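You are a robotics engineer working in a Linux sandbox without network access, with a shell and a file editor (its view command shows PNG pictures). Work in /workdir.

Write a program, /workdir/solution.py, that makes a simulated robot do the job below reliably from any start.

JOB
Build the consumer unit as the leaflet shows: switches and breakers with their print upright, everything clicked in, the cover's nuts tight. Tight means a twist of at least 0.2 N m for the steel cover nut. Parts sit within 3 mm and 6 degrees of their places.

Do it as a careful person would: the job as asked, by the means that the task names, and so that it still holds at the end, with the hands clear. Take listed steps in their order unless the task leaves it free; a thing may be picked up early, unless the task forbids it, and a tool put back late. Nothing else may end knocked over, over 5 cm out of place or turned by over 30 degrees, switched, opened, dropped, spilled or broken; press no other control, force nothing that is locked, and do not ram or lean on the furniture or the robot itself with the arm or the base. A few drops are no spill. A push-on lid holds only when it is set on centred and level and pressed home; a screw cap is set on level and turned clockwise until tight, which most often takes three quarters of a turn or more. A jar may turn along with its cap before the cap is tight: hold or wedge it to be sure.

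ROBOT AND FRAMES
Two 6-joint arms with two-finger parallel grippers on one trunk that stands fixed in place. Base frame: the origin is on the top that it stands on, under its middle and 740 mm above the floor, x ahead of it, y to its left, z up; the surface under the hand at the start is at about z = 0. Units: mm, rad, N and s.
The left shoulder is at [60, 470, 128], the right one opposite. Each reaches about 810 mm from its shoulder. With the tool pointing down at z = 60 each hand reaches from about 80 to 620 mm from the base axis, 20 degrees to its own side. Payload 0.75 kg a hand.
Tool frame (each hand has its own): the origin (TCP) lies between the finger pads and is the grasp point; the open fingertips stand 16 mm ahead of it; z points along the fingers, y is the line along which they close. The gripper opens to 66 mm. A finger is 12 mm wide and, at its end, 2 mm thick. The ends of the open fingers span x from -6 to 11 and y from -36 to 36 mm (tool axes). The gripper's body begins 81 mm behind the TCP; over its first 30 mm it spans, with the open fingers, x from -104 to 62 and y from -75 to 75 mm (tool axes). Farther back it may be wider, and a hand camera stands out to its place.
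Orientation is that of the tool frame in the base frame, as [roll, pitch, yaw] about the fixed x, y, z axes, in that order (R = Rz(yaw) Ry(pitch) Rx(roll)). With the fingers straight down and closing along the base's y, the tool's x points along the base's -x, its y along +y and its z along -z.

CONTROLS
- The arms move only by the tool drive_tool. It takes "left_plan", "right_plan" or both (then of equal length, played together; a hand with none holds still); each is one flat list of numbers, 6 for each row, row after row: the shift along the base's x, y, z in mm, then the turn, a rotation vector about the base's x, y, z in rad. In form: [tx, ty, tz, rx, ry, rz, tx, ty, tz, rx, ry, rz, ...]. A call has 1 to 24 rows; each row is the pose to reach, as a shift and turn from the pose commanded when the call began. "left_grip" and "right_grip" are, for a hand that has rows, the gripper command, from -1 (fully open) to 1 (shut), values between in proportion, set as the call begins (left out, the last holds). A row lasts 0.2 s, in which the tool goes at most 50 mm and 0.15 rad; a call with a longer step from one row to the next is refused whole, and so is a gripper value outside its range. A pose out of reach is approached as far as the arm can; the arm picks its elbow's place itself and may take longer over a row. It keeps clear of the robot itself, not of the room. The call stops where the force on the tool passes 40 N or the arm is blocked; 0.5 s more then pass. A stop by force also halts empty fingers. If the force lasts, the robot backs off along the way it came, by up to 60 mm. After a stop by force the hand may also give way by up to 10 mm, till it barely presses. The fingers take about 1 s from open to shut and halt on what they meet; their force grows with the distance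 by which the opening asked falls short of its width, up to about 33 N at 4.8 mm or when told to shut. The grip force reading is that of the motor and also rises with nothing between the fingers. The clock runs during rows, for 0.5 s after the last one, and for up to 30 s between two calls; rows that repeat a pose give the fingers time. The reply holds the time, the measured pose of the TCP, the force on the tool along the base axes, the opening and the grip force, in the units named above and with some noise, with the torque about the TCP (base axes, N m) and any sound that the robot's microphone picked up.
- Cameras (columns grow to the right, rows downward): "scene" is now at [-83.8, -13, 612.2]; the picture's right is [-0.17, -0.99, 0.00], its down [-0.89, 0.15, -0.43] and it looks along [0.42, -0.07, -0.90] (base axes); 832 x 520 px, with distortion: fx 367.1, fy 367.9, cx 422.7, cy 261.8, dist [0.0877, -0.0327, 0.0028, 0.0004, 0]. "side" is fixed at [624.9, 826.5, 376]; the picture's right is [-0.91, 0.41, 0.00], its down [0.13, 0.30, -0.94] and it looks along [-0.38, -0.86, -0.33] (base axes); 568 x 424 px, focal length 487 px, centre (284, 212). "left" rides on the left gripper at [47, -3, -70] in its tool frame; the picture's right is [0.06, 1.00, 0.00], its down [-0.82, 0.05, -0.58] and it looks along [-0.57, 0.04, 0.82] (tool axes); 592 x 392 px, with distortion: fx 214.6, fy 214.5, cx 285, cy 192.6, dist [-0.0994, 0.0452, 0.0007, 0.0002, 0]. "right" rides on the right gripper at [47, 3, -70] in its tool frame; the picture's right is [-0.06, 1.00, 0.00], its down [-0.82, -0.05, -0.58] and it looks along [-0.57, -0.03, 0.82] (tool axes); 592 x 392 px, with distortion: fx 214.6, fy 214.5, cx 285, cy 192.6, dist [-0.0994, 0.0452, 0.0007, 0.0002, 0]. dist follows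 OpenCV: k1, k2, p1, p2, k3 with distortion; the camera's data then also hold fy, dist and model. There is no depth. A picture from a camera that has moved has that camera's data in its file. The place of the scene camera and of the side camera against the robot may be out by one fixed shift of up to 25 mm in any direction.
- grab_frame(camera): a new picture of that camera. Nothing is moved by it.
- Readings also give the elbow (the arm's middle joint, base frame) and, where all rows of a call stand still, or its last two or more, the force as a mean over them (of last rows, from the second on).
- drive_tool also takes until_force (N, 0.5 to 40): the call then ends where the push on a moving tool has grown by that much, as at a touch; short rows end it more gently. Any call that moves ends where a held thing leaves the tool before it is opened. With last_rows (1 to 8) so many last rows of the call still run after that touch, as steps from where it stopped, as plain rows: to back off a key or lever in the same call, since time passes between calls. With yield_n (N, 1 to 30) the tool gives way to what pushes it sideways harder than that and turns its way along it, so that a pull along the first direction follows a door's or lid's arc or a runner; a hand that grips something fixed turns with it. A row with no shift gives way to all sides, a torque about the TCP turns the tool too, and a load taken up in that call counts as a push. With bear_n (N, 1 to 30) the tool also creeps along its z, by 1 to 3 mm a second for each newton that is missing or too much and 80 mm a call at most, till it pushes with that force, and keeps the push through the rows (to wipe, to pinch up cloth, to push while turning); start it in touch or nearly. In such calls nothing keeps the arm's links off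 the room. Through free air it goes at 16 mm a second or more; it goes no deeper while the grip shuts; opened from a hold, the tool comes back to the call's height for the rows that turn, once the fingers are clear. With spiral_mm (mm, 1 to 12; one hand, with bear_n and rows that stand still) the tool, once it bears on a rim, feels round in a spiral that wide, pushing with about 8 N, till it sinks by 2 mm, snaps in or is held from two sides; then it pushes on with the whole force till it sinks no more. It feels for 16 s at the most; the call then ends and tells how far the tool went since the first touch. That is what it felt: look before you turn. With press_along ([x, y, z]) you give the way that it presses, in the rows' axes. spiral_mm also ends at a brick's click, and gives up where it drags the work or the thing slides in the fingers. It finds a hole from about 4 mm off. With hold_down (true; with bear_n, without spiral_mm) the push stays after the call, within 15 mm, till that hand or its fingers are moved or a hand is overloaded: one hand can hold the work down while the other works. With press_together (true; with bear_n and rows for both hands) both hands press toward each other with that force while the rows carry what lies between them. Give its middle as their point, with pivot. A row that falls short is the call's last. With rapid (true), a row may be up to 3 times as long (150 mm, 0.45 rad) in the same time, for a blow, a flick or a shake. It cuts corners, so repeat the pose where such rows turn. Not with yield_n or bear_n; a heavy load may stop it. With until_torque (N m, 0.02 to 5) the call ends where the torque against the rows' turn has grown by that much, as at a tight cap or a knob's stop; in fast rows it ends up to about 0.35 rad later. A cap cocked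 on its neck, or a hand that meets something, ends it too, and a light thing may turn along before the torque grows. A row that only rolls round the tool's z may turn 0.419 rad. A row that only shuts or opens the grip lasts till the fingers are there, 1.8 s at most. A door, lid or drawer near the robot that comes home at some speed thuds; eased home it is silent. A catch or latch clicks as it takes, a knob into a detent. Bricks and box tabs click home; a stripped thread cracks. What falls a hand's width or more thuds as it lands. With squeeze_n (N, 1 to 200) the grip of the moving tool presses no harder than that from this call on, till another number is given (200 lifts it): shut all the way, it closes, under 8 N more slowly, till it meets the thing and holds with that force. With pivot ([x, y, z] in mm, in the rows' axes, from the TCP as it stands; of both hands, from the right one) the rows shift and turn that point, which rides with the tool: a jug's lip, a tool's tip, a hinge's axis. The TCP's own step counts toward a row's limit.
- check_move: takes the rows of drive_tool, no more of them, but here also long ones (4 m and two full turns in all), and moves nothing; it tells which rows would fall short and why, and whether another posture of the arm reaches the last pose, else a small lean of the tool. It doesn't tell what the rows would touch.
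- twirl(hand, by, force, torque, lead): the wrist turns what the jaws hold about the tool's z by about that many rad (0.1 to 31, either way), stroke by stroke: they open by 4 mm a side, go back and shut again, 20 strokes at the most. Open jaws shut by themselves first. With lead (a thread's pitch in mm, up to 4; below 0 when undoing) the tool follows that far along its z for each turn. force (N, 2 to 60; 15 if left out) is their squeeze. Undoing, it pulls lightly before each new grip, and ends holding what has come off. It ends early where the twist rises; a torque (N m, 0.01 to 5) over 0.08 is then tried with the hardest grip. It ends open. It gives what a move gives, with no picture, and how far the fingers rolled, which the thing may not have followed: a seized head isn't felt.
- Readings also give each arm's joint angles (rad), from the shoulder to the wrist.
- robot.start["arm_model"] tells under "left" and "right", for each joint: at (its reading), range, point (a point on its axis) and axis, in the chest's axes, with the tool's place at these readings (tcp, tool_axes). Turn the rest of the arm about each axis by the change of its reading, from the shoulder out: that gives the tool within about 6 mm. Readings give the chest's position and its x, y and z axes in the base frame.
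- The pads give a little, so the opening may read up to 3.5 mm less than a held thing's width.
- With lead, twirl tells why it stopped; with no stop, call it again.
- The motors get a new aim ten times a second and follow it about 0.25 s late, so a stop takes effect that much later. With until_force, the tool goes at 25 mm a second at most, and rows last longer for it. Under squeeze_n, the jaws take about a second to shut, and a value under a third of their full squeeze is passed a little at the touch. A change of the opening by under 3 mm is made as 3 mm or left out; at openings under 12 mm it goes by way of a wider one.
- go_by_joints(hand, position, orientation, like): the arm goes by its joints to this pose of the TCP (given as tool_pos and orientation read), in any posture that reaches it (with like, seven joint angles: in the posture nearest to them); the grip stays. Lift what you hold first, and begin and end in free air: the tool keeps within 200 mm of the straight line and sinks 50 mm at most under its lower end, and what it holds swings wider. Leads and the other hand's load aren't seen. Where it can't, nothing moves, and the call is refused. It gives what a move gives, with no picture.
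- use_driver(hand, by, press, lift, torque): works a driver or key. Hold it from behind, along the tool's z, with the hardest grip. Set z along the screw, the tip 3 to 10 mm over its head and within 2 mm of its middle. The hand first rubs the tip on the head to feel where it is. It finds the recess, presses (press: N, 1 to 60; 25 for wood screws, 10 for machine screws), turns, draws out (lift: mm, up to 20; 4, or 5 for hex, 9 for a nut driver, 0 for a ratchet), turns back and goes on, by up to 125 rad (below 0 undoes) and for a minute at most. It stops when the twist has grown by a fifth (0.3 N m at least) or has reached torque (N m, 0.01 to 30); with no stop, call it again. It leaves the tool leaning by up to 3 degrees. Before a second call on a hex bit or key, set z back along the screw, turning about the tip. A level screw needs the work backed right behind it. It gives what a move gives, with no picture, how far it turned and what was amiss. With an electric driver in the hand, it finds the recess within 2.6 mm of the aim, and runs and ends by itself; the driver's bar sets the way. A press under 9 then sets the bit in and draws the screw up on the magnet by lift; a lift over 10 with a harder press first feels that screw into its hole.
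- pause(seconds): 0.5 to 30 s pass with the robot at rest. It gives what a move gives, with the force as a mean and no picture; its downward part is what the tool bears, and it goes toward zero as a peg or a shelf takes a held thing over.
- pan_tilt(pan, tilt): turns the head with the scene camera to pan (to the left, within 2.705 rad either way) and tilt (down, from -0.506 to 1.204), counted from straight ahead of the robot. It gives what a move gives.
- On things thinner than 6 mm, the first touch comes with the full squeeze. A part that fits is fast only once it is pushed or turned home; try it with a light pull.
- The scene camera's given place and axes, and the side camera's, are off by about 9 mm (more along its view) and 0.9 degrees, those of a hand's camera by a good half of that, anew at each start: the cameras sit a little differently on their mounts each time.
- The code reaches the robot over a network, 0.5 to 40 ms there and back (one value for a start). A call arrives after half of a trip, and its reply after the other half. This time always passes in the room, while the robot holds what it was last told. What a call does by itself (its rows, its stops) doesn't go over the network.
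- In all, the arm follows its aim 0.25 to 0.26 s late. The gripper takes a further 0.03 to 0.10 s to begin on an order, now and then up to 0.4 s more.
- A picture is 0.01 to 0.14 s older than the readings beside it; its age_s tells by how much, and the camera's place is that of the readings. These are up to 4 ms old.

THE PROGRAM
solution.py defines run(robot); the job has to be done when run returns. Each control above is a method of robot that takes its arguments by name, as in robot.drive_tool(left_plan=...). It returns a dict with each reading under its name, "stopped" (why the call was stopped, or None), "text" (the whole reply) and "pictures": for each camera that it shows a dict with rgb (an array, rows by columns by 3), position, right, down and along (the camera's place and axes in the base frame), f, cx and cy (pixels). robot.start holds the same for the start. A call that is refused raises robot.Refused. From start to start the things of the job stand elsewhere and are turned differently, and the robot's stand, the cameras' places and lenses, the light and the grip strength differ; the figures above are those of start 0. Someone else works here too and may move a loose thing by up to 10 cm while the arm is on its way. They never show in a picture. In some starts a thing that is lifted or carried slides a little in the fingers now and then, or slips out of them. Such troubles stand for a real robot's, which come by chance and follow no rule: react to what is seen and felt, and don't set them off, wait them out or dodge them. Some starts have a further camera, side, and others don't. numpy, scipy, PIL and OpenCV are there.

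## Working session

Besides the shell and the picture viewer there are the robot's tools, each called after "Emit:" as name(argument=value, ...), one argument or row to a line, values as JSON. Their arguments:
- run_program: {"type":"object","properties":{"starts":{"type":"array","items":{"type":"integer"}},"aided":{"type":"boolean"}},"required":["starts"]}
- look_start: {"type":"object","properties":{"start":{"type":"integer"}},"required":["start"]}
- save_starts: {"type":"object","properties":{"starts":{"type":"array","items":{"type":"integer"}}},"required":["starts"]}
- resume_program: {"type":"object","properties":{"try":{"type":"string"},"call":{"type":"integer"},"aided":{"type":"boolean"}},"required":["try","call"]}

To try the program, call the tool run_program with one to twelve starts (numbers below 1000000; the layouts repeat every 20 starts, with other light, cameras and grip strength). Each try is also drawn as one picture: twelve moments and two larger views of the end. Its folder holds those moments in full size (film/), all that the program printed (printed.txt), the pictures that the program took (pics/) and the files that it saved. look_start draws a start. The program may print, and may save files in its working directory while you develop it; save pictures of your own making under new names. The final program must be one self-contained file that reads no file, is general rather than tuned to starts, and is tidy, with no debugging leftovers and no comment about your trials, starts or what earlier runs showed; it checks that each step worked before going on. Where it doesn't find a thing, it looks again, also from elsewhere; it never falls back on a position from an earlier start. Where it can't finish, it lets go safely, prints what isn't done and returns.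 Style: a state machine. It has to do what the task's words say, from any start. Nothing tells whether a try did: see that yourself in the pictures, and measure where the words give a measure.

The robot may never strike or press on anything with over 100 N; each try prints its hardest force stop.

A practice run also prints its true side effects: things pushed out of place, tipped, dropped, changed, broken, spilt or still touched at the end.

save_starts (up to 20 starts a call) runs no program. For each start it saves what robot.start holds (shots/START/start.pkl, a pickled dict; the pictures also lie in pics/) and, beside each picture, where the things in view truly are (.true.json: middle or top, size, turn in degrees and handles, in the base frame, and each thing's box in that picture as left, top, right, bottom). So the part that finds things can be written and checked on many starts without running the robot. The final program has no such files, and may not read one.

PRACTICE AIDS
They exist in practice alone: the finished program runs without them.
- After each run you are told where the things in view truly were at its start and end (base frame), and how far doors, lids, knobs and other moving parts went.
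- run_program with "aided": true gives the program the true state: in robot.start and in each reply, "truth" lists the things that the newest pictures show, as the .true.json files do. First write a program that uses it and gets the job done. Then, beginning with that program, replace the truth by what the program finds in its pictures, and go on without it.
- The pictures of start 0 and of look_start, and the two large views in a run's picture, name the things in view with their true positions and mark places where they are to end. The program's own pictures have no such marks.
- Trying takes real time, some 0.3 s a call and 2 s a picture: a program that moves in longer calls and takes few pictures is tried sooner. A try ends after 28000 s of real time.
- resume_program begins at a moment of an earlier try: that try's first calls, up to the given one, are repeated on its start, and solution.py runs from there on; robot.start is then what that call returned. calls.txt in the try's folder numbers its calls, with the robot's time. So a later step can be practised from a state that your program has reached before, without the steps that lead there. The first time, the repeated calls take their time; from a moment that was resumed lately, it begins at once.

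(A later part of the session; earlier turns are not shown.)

View /workdir/tmp/a.png

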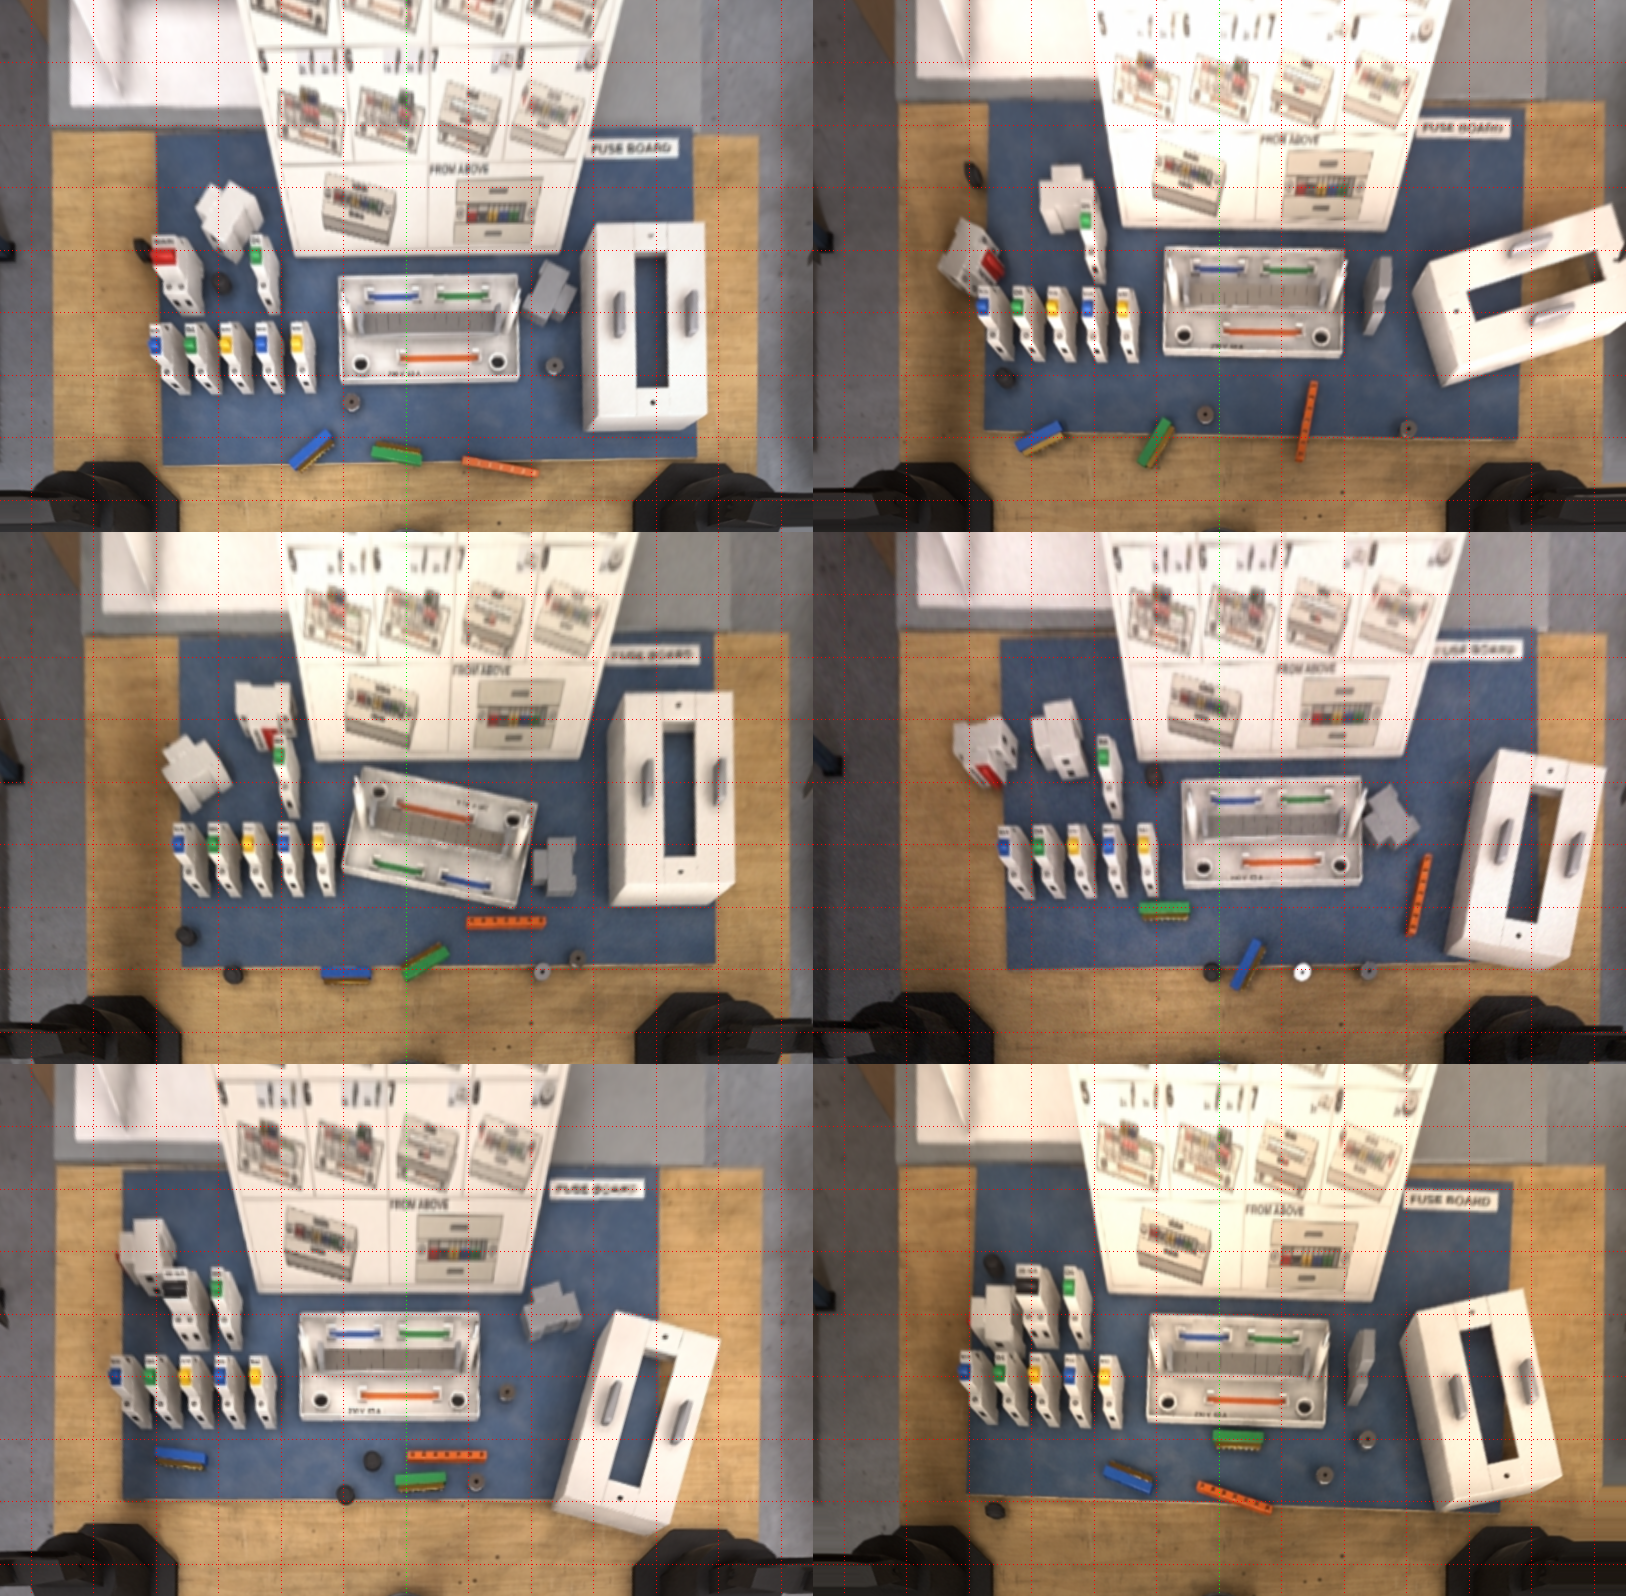

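```bash
cd /workdir; ls -la src dev tmp runs; wc -l src/* dev/*.py
```

```text
dev:
total 40
drwxr-xr-x 2 agent agent 4096 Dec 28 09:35 .
drwxr-xr-x 9 agent agent 4096 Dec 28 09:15 ..
-rw-r--r-- 1 agent agent 4077 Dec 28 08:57 k0.py
-rw-r--r-- 1 agent agent 1882 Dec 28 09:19 k1.py
-rw-r--r-- 1 agent agent 1530 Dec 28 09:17 mk.py
-rw-r--r-- 1 agent agent 1010 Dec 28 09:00 mont.py
-rw-r--r-- 1 agent agent 5261 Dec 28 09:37 pf.py
-rw-r--r-- 1 agent agent 5543 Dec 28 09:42 pm.py

runs:
total 80
drwxr-xr-x 20 agent agent 4096 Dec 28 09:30 .
drwxr-xr-x  9 agent agent 4096 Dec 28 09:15 ..
drwxr-xr-x  4 agent agent 4096 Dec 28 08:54 002_start1
drwxr-xr-x  4 agent agent 4096 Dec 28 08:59 003_start4
drwxr-xr-x  4 agent agent 4096 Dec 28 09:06 004_start4
drwxr-xr-x  4 agent agent 4096 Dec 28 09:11 005_start0
drwxr-xr-x  4 agent agent 4096 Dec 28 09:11 005_start11
drwxr-xr-x  4 agent agent 4096 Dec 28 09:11 005_start13
drwxr-xr-x  4 agent agent 4096 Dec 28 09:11 005_start2
drwxr-xr-x  4 agent agent 4096 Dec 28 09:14 006_start1
drwxr-xr-x  4 agent agent 4096 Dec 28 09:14 006_start2
drwxr-xr-x  4 agent agent 4096 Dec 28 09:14 006_start3
drwxr-xr-x  4 agent agent 4096 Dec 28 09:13 006_start5
drwxr-xr-x  4 agent agent 4096 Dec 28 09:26 007_start24
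drwxr-xr-x  4 agent agent 4096 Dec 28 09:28 007_start4
drwxr-xr-x  4 agent agent 4096 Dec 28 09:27 007_start7
drwxr-xr-x  4 agent agent 4096 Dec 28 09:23 007_start8
drwxr-xr-x  4 agent agent 4096 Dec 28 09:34 008_start1
drwxr-xr-x  4 agent agent 4096 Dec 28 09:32 008_start2
drwxr-xr-x  4 agent agent 4096 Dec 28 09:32 008_start3

src:
total 40
drwxr-xr-x 2 agent agent  4096 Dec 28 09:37 .
drwxr-xr-x 9 agent agent  4096 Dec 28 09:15 ..
-rw-r--r-- 1 agent agent  2698 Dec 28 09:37 a_geometry.py
-rw-r--r-- 1 agent agent  7562 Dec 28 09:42 b_solids.py
-rw-r--r-- 1 agent agent  1291 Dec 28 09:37 c1_gripper.py
-rw-r--r-- 1 agent agent 14253 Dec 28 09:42 d_vision.py

tmp:
total 15380
drwxr-xr-x 2 agent agent    4096 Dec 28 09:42 .
drwxr-xr-x 9 agent agent    4096 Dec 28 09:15 ..
-rw-r--r-- 1 agent agent 3326525 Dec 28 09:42 a.png
-rw-r--r-- 1 agent agent 2421950 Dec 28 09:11 b.png
-rw-r--r-- 1 agent agent    1249 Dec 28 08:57 ex1.py
-rw-r--r-- 1 agent agent    1991 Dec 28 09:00 ex2.py
-rw-r--r-- 1 agent agent     740 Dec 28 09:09 ex3.py
-rw-r--r-- 1 agent agent    2075 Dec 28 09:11 ex4.py
-rw-r--r-- 1 agent agent    4275 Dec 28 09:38 fb.pkl
-rw-r--r-- 1 agent agent    1168 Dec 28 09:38 fb.py
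-rw-r--r-- 1 agent agent    1878 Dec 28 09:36 ff.py
-rw-r--r-- 1 agent agent     633 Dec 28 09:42 fm.py
-rw-r--r-- 1 agent agent    1026 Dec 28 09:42 fs.py
-rw-r--r-- 1 agent agent    1175 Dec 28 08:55 leaf.py
-rw-r--r-- 1 agent agent 2940671 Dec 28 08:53 m0.png
-rw-r--r-- 1 agent agent 2906832 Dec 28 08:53 m1.png
-rw-r--r-- 1 agent agent 3003811 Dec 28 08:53 m2.png
-rw-r--r-- 1 agent agent 1047618 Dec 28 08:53 m3.png
-rw-r--r-- 1 agent agent    1240 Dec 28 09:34 rect.py
-rw-r--r-- 1 agent agent     468 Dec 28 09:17 t.py
-rw-r--r-- 1 agent agent   25958 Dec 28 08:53 truth.txt
  108 src/a_geometry.py
  150 src/b_solids.py
   30 src/c1_gripper.py
  248 src/d_vision.py
   70 dev/k0.py
   34 dev/k1.py
   29 dev/mk.py
   15 dev/mont.py
   79 dev/pf.py
   58 dev/pm.py
  821 total
```

```bash
cd /workdir; cat src/a_geometry.py src/b_solids.py src/c1_gripper.py
```

```text
"""Builds the consumer unit that the leaflet shows.

The parts are found by fitting solid models to the edges in the pictures; the same fits calibrate
the soft arms while they work. A planner strings picks, hand-overs and set-downs together until a
hand holds a part the way it goes in, and a state machine carries that out and checks each step.
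Lengths are in mm, angles in rad, poses are 4 x 4 matrices.
"""
import functools
import itertools
import math
from math import pi, radians

import cv2
import numpy as np
from numpy.linalg import norm
from scipy.spatial import ConvexHull
from scipy.spatial.transform import Rotation

cv2.setNumThreads(1)


# ---------------------------------------------------------------- poses

UP = np.array([0.0, 0.0, 1.0])


def rot_x(a):
    c, s = math.cos(a), math.sin(a)
    return np.array([[1, 0, 0], [0, c, -s], [0, s, c]])


def rot_y(a):
    c, s = math.cos(a), math.sin(a)
    return np.array([[c, 0, s], [0, 1, 0], [-s, 0, c]])


def rot_z(a):
    c, s = math.cos(a), math.sin(a)
    return np.array([[c, -s, 0], [s, c, 0], [0, 0, 1]])


def rot(vector):
    return cv2.Rodrigues(np.asarray(vector, float))[0]


def turn_of(R):
    """The rotation vector of a rotation matrix."""
    v = np.array([R[2, 1] - R[1, 2], R[0, 2] - R[2, 0], R[1, 0] - R[0, 1]]) / 2
    s, c = norm(v), (R[0, 0] + R[1, 1] + R[2, 2] - 1) / 2
    if c < -0.9:
        return Rotation.from_matrix(R[:3, :3]).as_rotvec()
    return v * (math.atan2(s, c) / s) if s > 1e-9 else v


def pose(R=None, p=(0, 0, 0)):
    T = np.eye(4)
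    if R is not None:
        T[:3, :3] = R
    T[:3, 3] = p
    return T


def inverse(T):
    return pose(T[:3, :3].T, -T[:3, :3].T @ T[:3, 3])


def apply(T, points):
    return np.asarray(points, float) @ T[:3, :3].T + T[:3, 3]


def shifted(T, by):
    return pose(T[:3, :3], T[:3, 3] + by)


def nudged(T, step):
    """T shifted by step[:3] and turned about its own origin by step[3:], in the outer axes."""
    return pose(rot(step[3:]) @ T[:3, :3], T[:3, 3] + step[:3])


def difference(A, B):
    """The step that nudges B into A."""
    return np.concatenate([A[:3, 3] - B[:3, 3], turn_of(A[:3, :3] @ B[:3, :3].T)])


def blend(A, B, share):
    return nudged(A, difference(B, A) * share)


def skew(v):
    return np.array([[0, -v[2], v[1]], [v[2], 0, -v[0]], [-v[1], v[0], 0]])


def unit(v):
    return v / (norm(v, axis=-1, keepdims=True) + 1e-12)


def wrapped(a):
    return (a + pi) % (2 * pi) - pi


def heading(v):
    return math.atan2(v[1], v[0])


def rot_between(a, b):
    """The shortest rotation that takes the direction a to b."""
    axis = np.cross(a, b)
    return rot(unit(axis) * math.atan2(norm(axis), np.dot(a, b)))


# ---------------------------------------------------------------- solid models

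# A material's look under white light: the logs of red and of blue over green, how far these may
# stray, and the range of its brightest channel.
MATERIALS = {
    'white': (0.00, 0.00, 0.07, 85, 255),
    'grey': (-0.04, 0.08, 0.07, 60, 215),
    'rail': (-0.02, 0.04, 0.08, 55, 190),
    'black': (0.00, 0.02, 0.12, 0, 85),
    'steel': (0.00, 0.00, 0.12, 20, 255),
    'brass': (0.20, -0.60, 0.30, 40, 255),
    'copper': (0.45, -0.30, 0.30, 30, 255),
    'orange': (0.80, -0.65, 0.25, 90, 255),
    'red': (1.10, 0.00, 0.30, 70, 255),
    'yellow': (0.18, -1.30, 0.35, 110, 255),
    'green': (-0.80, -0.55, 0.22, 45, 230),
    'blue': (-0.55, 0.62, 0.17, 70, 255),
    'mat': (-0.30, 0.32, 0.09, 45, 175),
    'wood': (0.18, -0.35, 0.11, 70, 240),
    'robot': (0.00, 0.00, 0.12, 0, 135),
}
MATERIAL = {name: i for i, name in enumerate(MATERIALS)}
LOOKS = np.array(list(MATERIALS.values()), np.float32)
NOTHING = -1


def box(x, y, z, material):
    return np.array(list(itertools.product(x, y, z)), float), material


def slab(x, profile, material):
    """A convex profile in y and z, drawn out along x."""
    return np.array([(a, y, z) for a in x for y, z in profile], float), material


def lathe(x, y, profile, material, sides=20):
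    """A convex profile of radius and z, turned about the upright through x, y."""
    angles = np.arange(sides) * 2 * pi / sides
    wider = 1 + (pi / sides) ** 2 / 3
    return np.array([(x + r * wider * math.cos(a), y + r * wider * math.sin(a), z)
                     for r, z in profile for a in angles]), material


def ring(x, y, profile, material, sides=16):
    angles = np.arange(sides + 1) * 2 * pi / sides
    wider = 1 + (pi / sides) ** 2 / 3
    return [(np.array([(x + r * wider * math.cos(a), y + r * wider * math.sin(a), z)
                       for r, z in profile for a in angles[i:i + 2]]), material) for i in range(sides)]


def facets(corners):
    """The planes, the edges and the triangles of a convex solid."""
    hull = ConvexHull(corners)
    planes, of_triangle = [], []
    for equation in hull.equations:
        same = [i for i, p in enumerate(planes) if np.abs(p - equation).max() < 1e-5]
        of_triangle.append(same[0] if same else len(planes))
        if not same:
            planes.append(equation)
    edges = []
    for i, (triangle, neighbours) in enumerate(zip(hull.simplices, hull.neighbors)):
        for k, j in enumerate(neighbours):
            if i < j and of_triangle[i] != of_triangle[j]:
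                edges.append((corners[np.delete(triangle, k)], hull.equations[i, :3], hull.equations[j, :3]))
    return np.array(planes), edges, [(corners[t], e[:3]) for t, e in zip(hull.simplices, hull.equations)]


class Shape:
    """A union of convex solids, with points spread over its edges, its faces and lines drawn on top."""

    def __init__(self, solids, pitch=1.2, lowest=-np.inf, lines=()):
        def strewn(a, b, left, right):
            n = max(1, round(norm(b - a) / pitch))
            return [(*(a + (b - a) * (i + 0.5) / n), *((b - a) / n), *left, *right) for i in range(n)]

        planes, first, paint, face_rows = [], [], [], []
        edge_rows = [row for ends in lines for row in strewn(*np.array(ends, float), UP, UP)]
        draw = np.random.default_rng(0)
        for corners, material in solids:
            own, edges, triangles = facets(corners)
            first.append(len(paint))
            planes.append(own)
            paint += [MATERIAL[material]] * len(own)
            for ends, left, right in edges:
                edge_rows += strewn(*ends, left, right)
            for (a, b, c), normal in triangles:
                n = int(norm(np.cross(b - a, c - a)) / 2 / (2.5 * pitch) ** 2 + draw.random())
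                face_rows += [(*p, *normal, MATERIAL[material])
                              for p in draw.dirichlet((1, 1, 1), n) @ np.array([a, b, c])]
        self.solids = solids
        self.planes = np.vstack(planes).astype(np.float32)
        self.first, self.paint = np.array(first), np.array(paint)
        self.corners = np.vstack([corners for corners, _ in solids])
        self.low, self.high = self.corners.min(0), self.corners.max(0)
        self.middle, self.radius = (self.low + self.high) / 2, norm(self.high - self.low) / 2
        self.solid_middle = np.array([(c.min(0) + c.max(0)) / 2 for c, _ in solids])
        self.solid_radius = np.array([norm(c.max(0) - c.min(0)) / 2 for c, _ in solids])
        self.hull = self.corners[ConvexHull(self.corners).vertices]
        edge_rows, face_rows = np.array(edge_rows), np.array(face_rows)
        edge_rows = edge_rows[(self.distance(edge_rows[:, :3]) > -0.05) & (edge_rows[:, 2] > lowest)]
        face_rows = face_rows[self.distance(face_rows[:, :3] + 0.05 * face_rows[:, 3:6]) > 0]
        self.edge, self.run, self.left, self.right = np.split(edge_rows, 4, axis=1)
        self.drawn = (self.left == self.right).all(1)
        self.sharp = self.drawn | ((self.left * self.right).sum(1) < math.cos(radians(28)))
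        self.edge_lot = np.arange(len(self.edge)) * 0.6180339887 % 1
        self.face, self.face_normal = face_rows[:, :3], face_rows[:, 3:6]
        self.face_paint, self.face_lot = face_rows[:, 6].astype(int), draw.random(len(face_rows))

    def distance(self, points):
        """Roughly how far points lie outside the shape; below zero inside."""
        heights = self.planes[:, :3] @ np.asarray(points, np.float32).T + self.planes[:, 3:]
        return np.maximum.reduceat(heights, self.first).min(0)

    def cast(self, eye, rays):
        """Where unit rays from the eye first meet the shape: the distance and the plane."""
        depth, plane = np.full(len(rays), np.inf, np.float32), np.zeros(len(rays), int)
        offset = self.solid_middle - eye
        along = rays @ offset.T
        near = ((offset ** 2).sum(1) - along ** 2 < self.solid_radius ** 2) & (along > -self.solid_radius)
        ends = np.append(self.first[1:], len(self.planes))
        heights = self.planes[:, :3] @ eye + self.planes[:, 3]
        for k in np.flatnonzero(near.any(0)):
            which, own = np.flatnonzero(near[:, k]), slice(self.first[k], ends[k])
            slope = self.planes[own, :3] @ rays[which].T + 1e-12
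            at = -heights[own, None] / slope
            entering = np.where(slope < 0, at, -np.inf)
            enter, leave = entering.max(0), np.where(slope > 0, at, np.inf).min(0)
            hit = (enter < leave) & (enter > 0) & (enter < depth[which])
            depth[which[hit]] = enter[hit]
            plane[which[hit]] = entering[:, hit].argmax(0) + self.first[k]
        return depth, plane


def cast(placed, rays):
    """Casts unit rays from a camera into shapes placed in its frame: distance, material, normal."""
    depth, paint = np.full(len(rays), np.inf, np.float32), np.full(len(rays), NOTHING)
    normal = np.zeros((len(rays), 3))
    for shape, T in placed:
        middle = apply(T, shape.middle)
        along = rays @ middle
        which = np.flatnonzero((middle @ middle - along ** 2 < shape.radius ** 2) & (along > -shape.radius))
        if len(which):
            reach, plane = shape.cast(-T[:3, :3].T @ T[:3, 3], rays[which] @ T[:3, :3])
            nearer = reach < depth[which]
            which, plane = which[nearer], plane[nearer]
            depth[which], paint[which] = reach[nearer], shape.paint[plane]
            normal[which] = shape.planes[plane, :3] @ T[:3, :3].T
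    return depth, paint, normal


# ---------------------------------------------------------------- the gripper, in its tool frame

TIP = np.array([2.5, 0.0, 16.0])
OPEN = 66.0


def finger_solids(opening):
    """Both fingers: two struts each that meet in the tip, and the root behind them."""
    apex = [(0.8, 0.1, 16), (0.8, 1.0, 16), (0.8, 1.85, -1.5), (0.8, 7.9, -1.5)]
    struts = [apex + [(7.6, 0.1, 16), (7.6, 1.0, 16), (17.35, 5.3, -36), (17.65, 24.5, -36),
                      (7.8, 5.3, -36), (7.8, 24.5, -36)],
              apex + [(-2.6, 0.1, 16), (-2.6, 1.0, 16), (-21.3, 5.2, -36), (-21.3, 20.8, -36),
                      (-10.8, 5.2, -36), (-10.8, 20.8, -36)]]
    roots = [[(x, y, z) for y in (5.3, 26.5) for x, z in outline] for outline in (
        ((7.8, -36), (17.5, -36), (24.5, -43), (27, -51), (25, -59), (18, -62)),
        ((-10.8, -36), (-21.3, -36), (-27, -52), (-25, -60), (-18, -62)),
        ((-20, -57), (20, -57), (-20, -78), (20, -78)))]
    return [((np.array(corners) + (0, opening / 2, 0)) * (1, side, 1), 'robot')
            for side in (1, -1) for corners in struts + roots]


@functools.lru_cache(maxsize=None)
def finger_shape(opening):
    return Shape(finger_solids(opening), pitch=0.7, lowest=-31)


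def fingers(opening):
    return finger_shape(round(opening * 2) / 2)
```

```bash
cd /workdir; cat src/d_vision.py
```

```text
# ---------------------------------------------------------------- fitting models to pictures

class Picture:
    """A picture freed of its lens distortion and colour cast."""

    lens_maps = {}

    def __init__(self, shot, gains=(1, 1, 1)):
        self.height, self.width = shot['rgb'].shape[:2]
        self.f, self.centre = float(shot['f']), np.array([shot['cx'], shot['cy']], float)
        self.given = pose(np.array([shot['right'], shot['down'], shot['along']]).T, shot['position'])
        self.given[:3, :3] = Rotation.from_matrix(self.given[:3, :3]).as_matrix()
        lens = (self.f, shot.get('fy', self.f), *self.centre, *shot.get('dist', [0] * 5))
        if lens not in self.lens_maps:
            f, fy, cx, cy = lens[:4]
            u, v = cv2.initUndistortRectifyMap(
                np.array([[f, 0, cx], [0, fy, cy], [0, 0, 1]]), np.array(lens[4:], float), None,
                np.array([[f, 0, cx], [0, f, cy], [0, 0, 1]]), (self.width, self.height), cv2.CV_32FC1)
            valid = (u > 2) & (v > 2) & (u < self.width - 3) & (v < self.height - 3)
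            self.lens_maps[lens] = u, v, np.pad(valid[3:-3, 3:-3], 3)
        u, v, self.valid = self.lens_maps[lens]
        flat = cv2.remap(shot['rgb'].astype(np.float32), u, v, cv2.INTER_CUBIC, borderMode=cv2.BORDER_REPLICATE)
        self.rgb = np.maximum(cv2.GaussianBlur(flat, (0, 0), 0.6), 0) * np.float32(gains)
        self.maps = {}

    def blank_out(self, placed, margin):
        """Marks the pixels that shapes, placed in the camera's frame, cover as not to be used."""
        covered = np.zeros(self.valid.shape, np.uint8)
        for shape, T in placed:
            for corners, _ in shape.solids:
                points = apply(T, corners)
                ahead, behind = points[points[:, 2] >= 5], points[points[:, 2] < 5]
                if len(ahead):
                    cuts = [a + (b - a) * (5 - a[2]) / (b[2] - a[2]) for a in ahead for b in behind]
                    pixels = np.round(self.project(np.vstack([ahead, *cuts])) * 4).astype(np.int32)
                    cv2.fillConvexPoly(covered, cv2.convexHull(pixels), 1, cv2.LINE_8, 2)
        self.valid = self.valid & ~cv2.dilate(covered, np.ones((2 * margin + 1,) * 2, np.uint8)).astype(bool)
        self.maps = {key: value for key, value in self.maps.items() if not isinstance(key, tuple)}

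    def index(self, pixels):
        """Where pixels lie in the flattened picture; those outside it fall on its border."""
        return np.clip(pixels[..., 1] + 0.5, 0, self.height - 1).astype(np.int32) * self.width \
            + np.clip(pixels[..., 0] + 0.5, 0, self.width - 1).astype(np.int32)

    def usable(self, pixels):
        return self.valid.ravel()[self.index(pixels)]

    def suits(self, materials):
        """How well each pixel suits each material: a row a material, filled for those named."""
        if 'tint' not in self.maps:
            self.maps['tint'] = tints(self.rgb.reshape(-1, 3))
            self.maps['suits'] = np.zeros((len(LOOKS) + 1, self.width * self.height), np.float16)
        for material in set(np.unique(materials)) - {NOTHING} - set(self.maps):
            self.maps['suits'][material] = self.maps[material] = likeness(self.maps['tint'], material)
        return self.maps['suits']

    def edges(self, scale):
        """Edge strength by doubled direction, smeared over about that many pixels."""
        if 'tensor' not in self.maps:
            du, dv = (cv2.Sobel(self.rgb, -1, *d, scale=1 / 8) for d in ((1, 0), (0, 1)))
            uu, vv, uv = (du * du).sum(2), (dv * dv).sum(2), (du * dv).sum(2)
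            self.maps['tensor'] = np.dstack([uu - vv, 2 * uv]) / (uu + vv + 9 ** 2)[..., None]
        if ('edges', scale) not in self.maps:
            smeared = cv2.GaussianBlur(self.maps['tensor'] * self.valid[..., None], (0, 0), scale * 0.7)
            smeared *= 1 + 0.4 * scale
            self.maps['edges', scale] = (smeared / np.maximum(1, norm(smeared, axis=2))[..., None]).reshape(-1, 2)
        return self.maps['edges', scale]

    def project(self, points):
        return points[..., :2] / np.maximum(points[..., 2:], 1e-3) * self.f + self.centre

    def rays(self, pixels):
        flat = (np.asarray(pixels, float) - self.centre) / self.f
        return unit(np.concatenate([flat, np.ones_like(flat[..., :1])], -1))

    def shows(self, points):
        return (points[..., 2] > 15) & self.usable(self.project(points))

    def colours(self, pixels):
        pixels = np.asarray(pixels, np.float32)
        grid = pixels.reshape(len(pixels), -1, 2)
        found = cv2.remap(self.rgb, grid, None, cv2.INTER_LINEAR, borderMode=cv2.BORDER_REPLICATE)
        return found.reshape(*pixels.shape[:-1], 3)


def tints(rgb):
    logs = np.log(rgb + 15)
    return logs[..., 0] - logs[..., 1], logs[..., 2] - logs[..., 1], np.maximum(
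        np.maximum(rgb[..., 0], rgb[..., 1]), rgb[..., 2])


def likeness(tint, material):
    """How well colours suit a material, from 0 to 1."""
    red, blue, bright = tint
    want_red, want_blue, spread, dimmest, brightest = np.moveaxis(LOOKS[material], -1, 0)
    off = ((red - want_red) ** 2 + (blue - want_blue) ** 2) / (2.2 * spread) ** 2
    off = off + (np.maximum(np.maximum(dimmest - bright, bright - brightest), 0) / 20) ** 2
    return 1 / (1 + off ** 2)


class Outline:
    """The points of a shape's edges that a camera should see, and what lies on either side."""

    def __init__(self, picture, shape, T, others, spacing=3.0, most=450):
        eye = -T[:3, :3].T @ T[:3, 3]
        sight = eye - shape.edge
        left, right = (shape.left * sight).sum(1) > 0, (shape.right * sight).sum(1) > 0
        which = np.flatnonzero((left != right) | (left & shape.sharp))
        points = apply(T, shape.edge[which])
        step = picture.project(points + shape.run[which] @ T[:3, :3].T) - picture.project(points)
        share = norm(step, axis=1) * picture.shows(points) / spacing
        keep = shape.edge_lot[which] < share * min(1, 2.5 * most / (np.minimum(share, 1).sum() + 1))
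        which, points = which[keep], points[keep]
        normal = unit(step[keep])[:, ::-1] * (1, -1)
        placed = [(shape, T), *others]
        keep = cast(placed, unit(points))[0] > norm(points, axis=1) - 0.4
        which, points, normal = which[keep], points[keep], normal[keep]
        pixels = picture.project(points)
        depth, paint, facing = cast(placed, picture.rays(np.vstack([pixels - 0.7 * normal, pixels + 0.7 * normal])))
        depth, paint, facing = np.minimum(depth, 1e4).reshape(2, -1), paint.reshape(2, -1), facing.reshape(2, -1, 3)
        distance = norm(points, axis=1)
        broken = (depth.max(0) > distance + 2 + 5 * distance / picture.f) | ((facing[0] * facing[1]).sum(1) < 0.85)
        keep = ((paint[0] != paint[1]) | broken | shape.drawn[which]) \
            & (depth.min(0) > distance - 2 - 5 * distance / picture.f)
        self.which, self.points = which[keep], shape.edge[which[keep]]
        self.pixels, self.normal, self.paint = pixels[keep], normal[keep], paint[:, keep]
        self.drawn = shape.drawn[self.which]
        self.weight = np.where((self.paint[0] != self.paint[1]) | self.drawn, 1.0, 0.35)

    def __len__(self):
        return len(self.points)

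    def evidence(self, picture, reach):
        """How much it looks like the expected edge at each whole step across it, and the gradient."""
        steps = np.arange(-reach - 3, reach + 4)
        across = self.pixels[:, None] + steps[:, None] * self.normal[:, None]
        aside = self.normal[:, None, ::-1] * (1, -1)
        colours = (picture.colours(across - aside) + picture.colours(across) + picture.colours(across + aside)) / 3
        gradient = norm(colours[:, 4:-2] - colours[:, 2:-4], axis=2) / 2
        darker = ((colours[:, 5:-1] + colours[:, 1:-5]) / 2 - colours[:, 3:-3]).mean(2)
        gradient[self.drawn] = np.maximum(darker[self.drawn], 0)
        tint = tints(colours)
        suits = []
        for side, part in ((0, np.s_[:, 1:-5]), (1, np.s_[:, 5:-1])):
            own, other, seen = self.paint[side][:, None], self.paint[1 - side][:, None], [t[part] for t in tint]
            suits.append(0.2 + 0.8 * np.where(own == NOTHING, 1 - 0.6 * likeness(seen, other), likeness(seen, own)))
        return gradient ** 2 / (gradient ** 2 + 7 ** 2) * suits[0] * suits[1] * picture.usable(across[:, 3:-3]), gradient

    def candidates(self, picture, reach, count=3):
        """The likeliest places of each edge point across the edge, and their scores."""
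        score, gradient = self.evidence(picture, reach + 1)
        before, here, after = gradient[:, :-2], gradient[:, 1:-1], gradient[:, 2:]
        score = np.where((here >= before) & (here > after), score[:, 1:-1], 0)
        offset = np.arange(-reach, reach + 1) + np.clip(
            (after - before) / (2 * np.maximum(2 * here - before - after, 1e-3)), -0.5, 0.5)
        best = np.argsort(-score, axis=1)[:, :count]
        return np.take_along_axis(offset, best, 1), np.take_along_axis(score, best, 1)

    def slopes(self, picture, T):
        """The points' offsets across their edges at the pose T, and how these change as T is nudged."""
        arm = self.points @ T[:3, :3].T
        points = arm + T[:3, 3]
        flat = points[:, :2] / points[:, 2:]
        by_shift = np.column_stack([self.normal, -(self.normal * flat).sum(1)]) * (picture.f / points[:, 2:])
        offset = ((flat * picture.f + picture.centre - self.pixels) * self.normal).sum(1)
        return offset, np.hstack([by_shift, np.cross(arm, by_shift)])


def search(picture, shape, guess, covariance, others):
    """The pose, among those that the covariance allows, whose outline lies best on the picture's edges."""
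    outline = Outline(picture, shape, guess, others, 4.0, 70)
    if len(outline) < 8:
        return guess
    slopes = outline.slopes(picture, guess)[1]
    doubt = math.sqrt(np.median(((slopes @ covariance) * slopes).sum(1)))
    if doubt < 1.2:
        return guess
    draw, root = np.random.default_rng(1), np.linalg.cholesky(covariance)
    arm, normal = outline.points @ guess[:3, :3].T, outline.normal
    by_step = np.vstack([np.tile(np.eye(3), len(arm)), np.cross(np.eye(3)[:, None], arm).reshape(3, -1)])
    doubled = np.column_stack([normal[:, 0] ** 2 - normal[:, 1] ** 2, 2 * normal[:, 0] * normal[:, 1]])
    suits, paint = picture.suits(outline.paint), outline.paint
    best, jitter = np.zeros((1, 6)), 1.2
    for scale in [s for s in (12, 8, 5, 3, 2) if s < doubt * 0.7] + [1.5, 1.5]:
        tries = np.vstack([best, np.repeat(best, 600 // len(best), 0) + draw.normal(size=(600, 6)) * jitter])
        pixels = picture.project(arm + guess[:3, 3] + (tries @ root.T @ by_step).reshape(len(tries), -1, 3))
        at = picture.index(pixels)
        score = np.maximum((picture.edges(scale)[at] * doubled).sum(2), 0)
        for side in (0, 1):
            beside = picture.index(pixels + (2 * side - 1) * (1 + 0.6 * scale) * normal)
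            score *= 0.3 + 0.7 * np.where(paint[side] == NOTHING, 1 - 0.6 * suits[paint[1 - side], beside],
                                          suits[paint[side], beside])
        score = np.where(picture.valid.ravel()[at], score, 0.1) @ outline.weight / outline.weight.sum()
        best = tries[np.argsort(0.002 * (tries ** 2).sum(1) - score)[:30]]
        jitter = min(jitter * 0.55, 0.8 * scale / doubt)
    return nudged(guess, root @ best[0])


class Fit:
    """A shape's pose in a camera's frame, refined from a guess with the given covariance."""

    def __init__(self, picture, shape, guess, covariance, others=(), reaches=(5, 3)):
        self.pose = search(picture, shape, guess, covariance, others)
        self.information, self.pull, self.match, self.support = np.zeros((6, 6)), np.zeros(6), 0.0, 0.0
        prior = np.linalg.inv(covariance)
        for reach in reaches:
            outline = self.outline = Outline(picture, shape, self.pose, others)
            if len(outline) < 8:
                self.match = 0.0
                return
            places, scores = outline.candidates(picture, reach)
            trust = min(1.0, 60 / outline.weight.sum()) / 0.5 ** 2
            for width in np.geomspace(reach * 0.6, max(0.8, reach / 5), 5):
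                offset, slopes = outline.slopes(picture, self.pose)
                miss = places - offset[:, None]
                belief = scores * np.exp(-0.5 * (miss / width) ** 2)
                weight = belief / (belief.sum(1, keepdims=True) + 0.08) * outline.weight[:, None] * trust
                self.information = slopes.T @ (slopes * weight.sum(1)[:, None])
                self.pull = slopes.T @ (weight * miss).sum(1)
                step = np.linalg.solve(self.information + prior, self.pull + prior @ difference(guess, self.pose))
                self.pose, self.pull = nudged(self.pose, step), self.pull - self.information @ step
            self.hits = np.minimum(1, (scores * np.exp(-0.5 * (miss / 1.0) ** 2)).max(1) / 0.35)
            self.support = float(self.hits @ outline.weight)
            self.match = self.support / outline.weight.sum()


def surface(picture, shape, T, others, most=200):
    """Points of a shape's faces that a camera should see: which they are, and their pixels."""
    sight = -T[:3, :3].T @ T[:3, 3] - shape.face
    which = np.flatnonzero((shape.face_normal * unit(sight)).sum(1) > 0.2 + 0.8 * shape.face_lot ** 4)
    which = which[picture.shows(apply(T, shape.face[which]))]
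    which = which[np.argsort(shape.face_lot[which])[:most]]
    points = apply(T, shape.face[which])
    keep = cast([(shape, T), *others], unit(points))[0] > norm(points, axis=1) - 0.4
    return which[keep], picture.project(points[keep])


def spread(shift, turn):
    """A pose's covariance from its standard deviations, in mm and in degrees."""
    return np.diag(np.concatenate([np.ones(3) * shift, np.radians(np.ones(3) * turn)]) ** 2)


def find_fingers(picture, opening, guess):
    """The tool's pose in its own camera's frame, from where the fingers show."""
    first = Fit(picture, fingers(opening), guess, spread((5, 5, 9), 0.5), reaches=(8, 4))
    return Fit(picture, fingers(opening), pose(guess[:3, :3], first.pose[:3, 3]), spread(1, 0.5))
```

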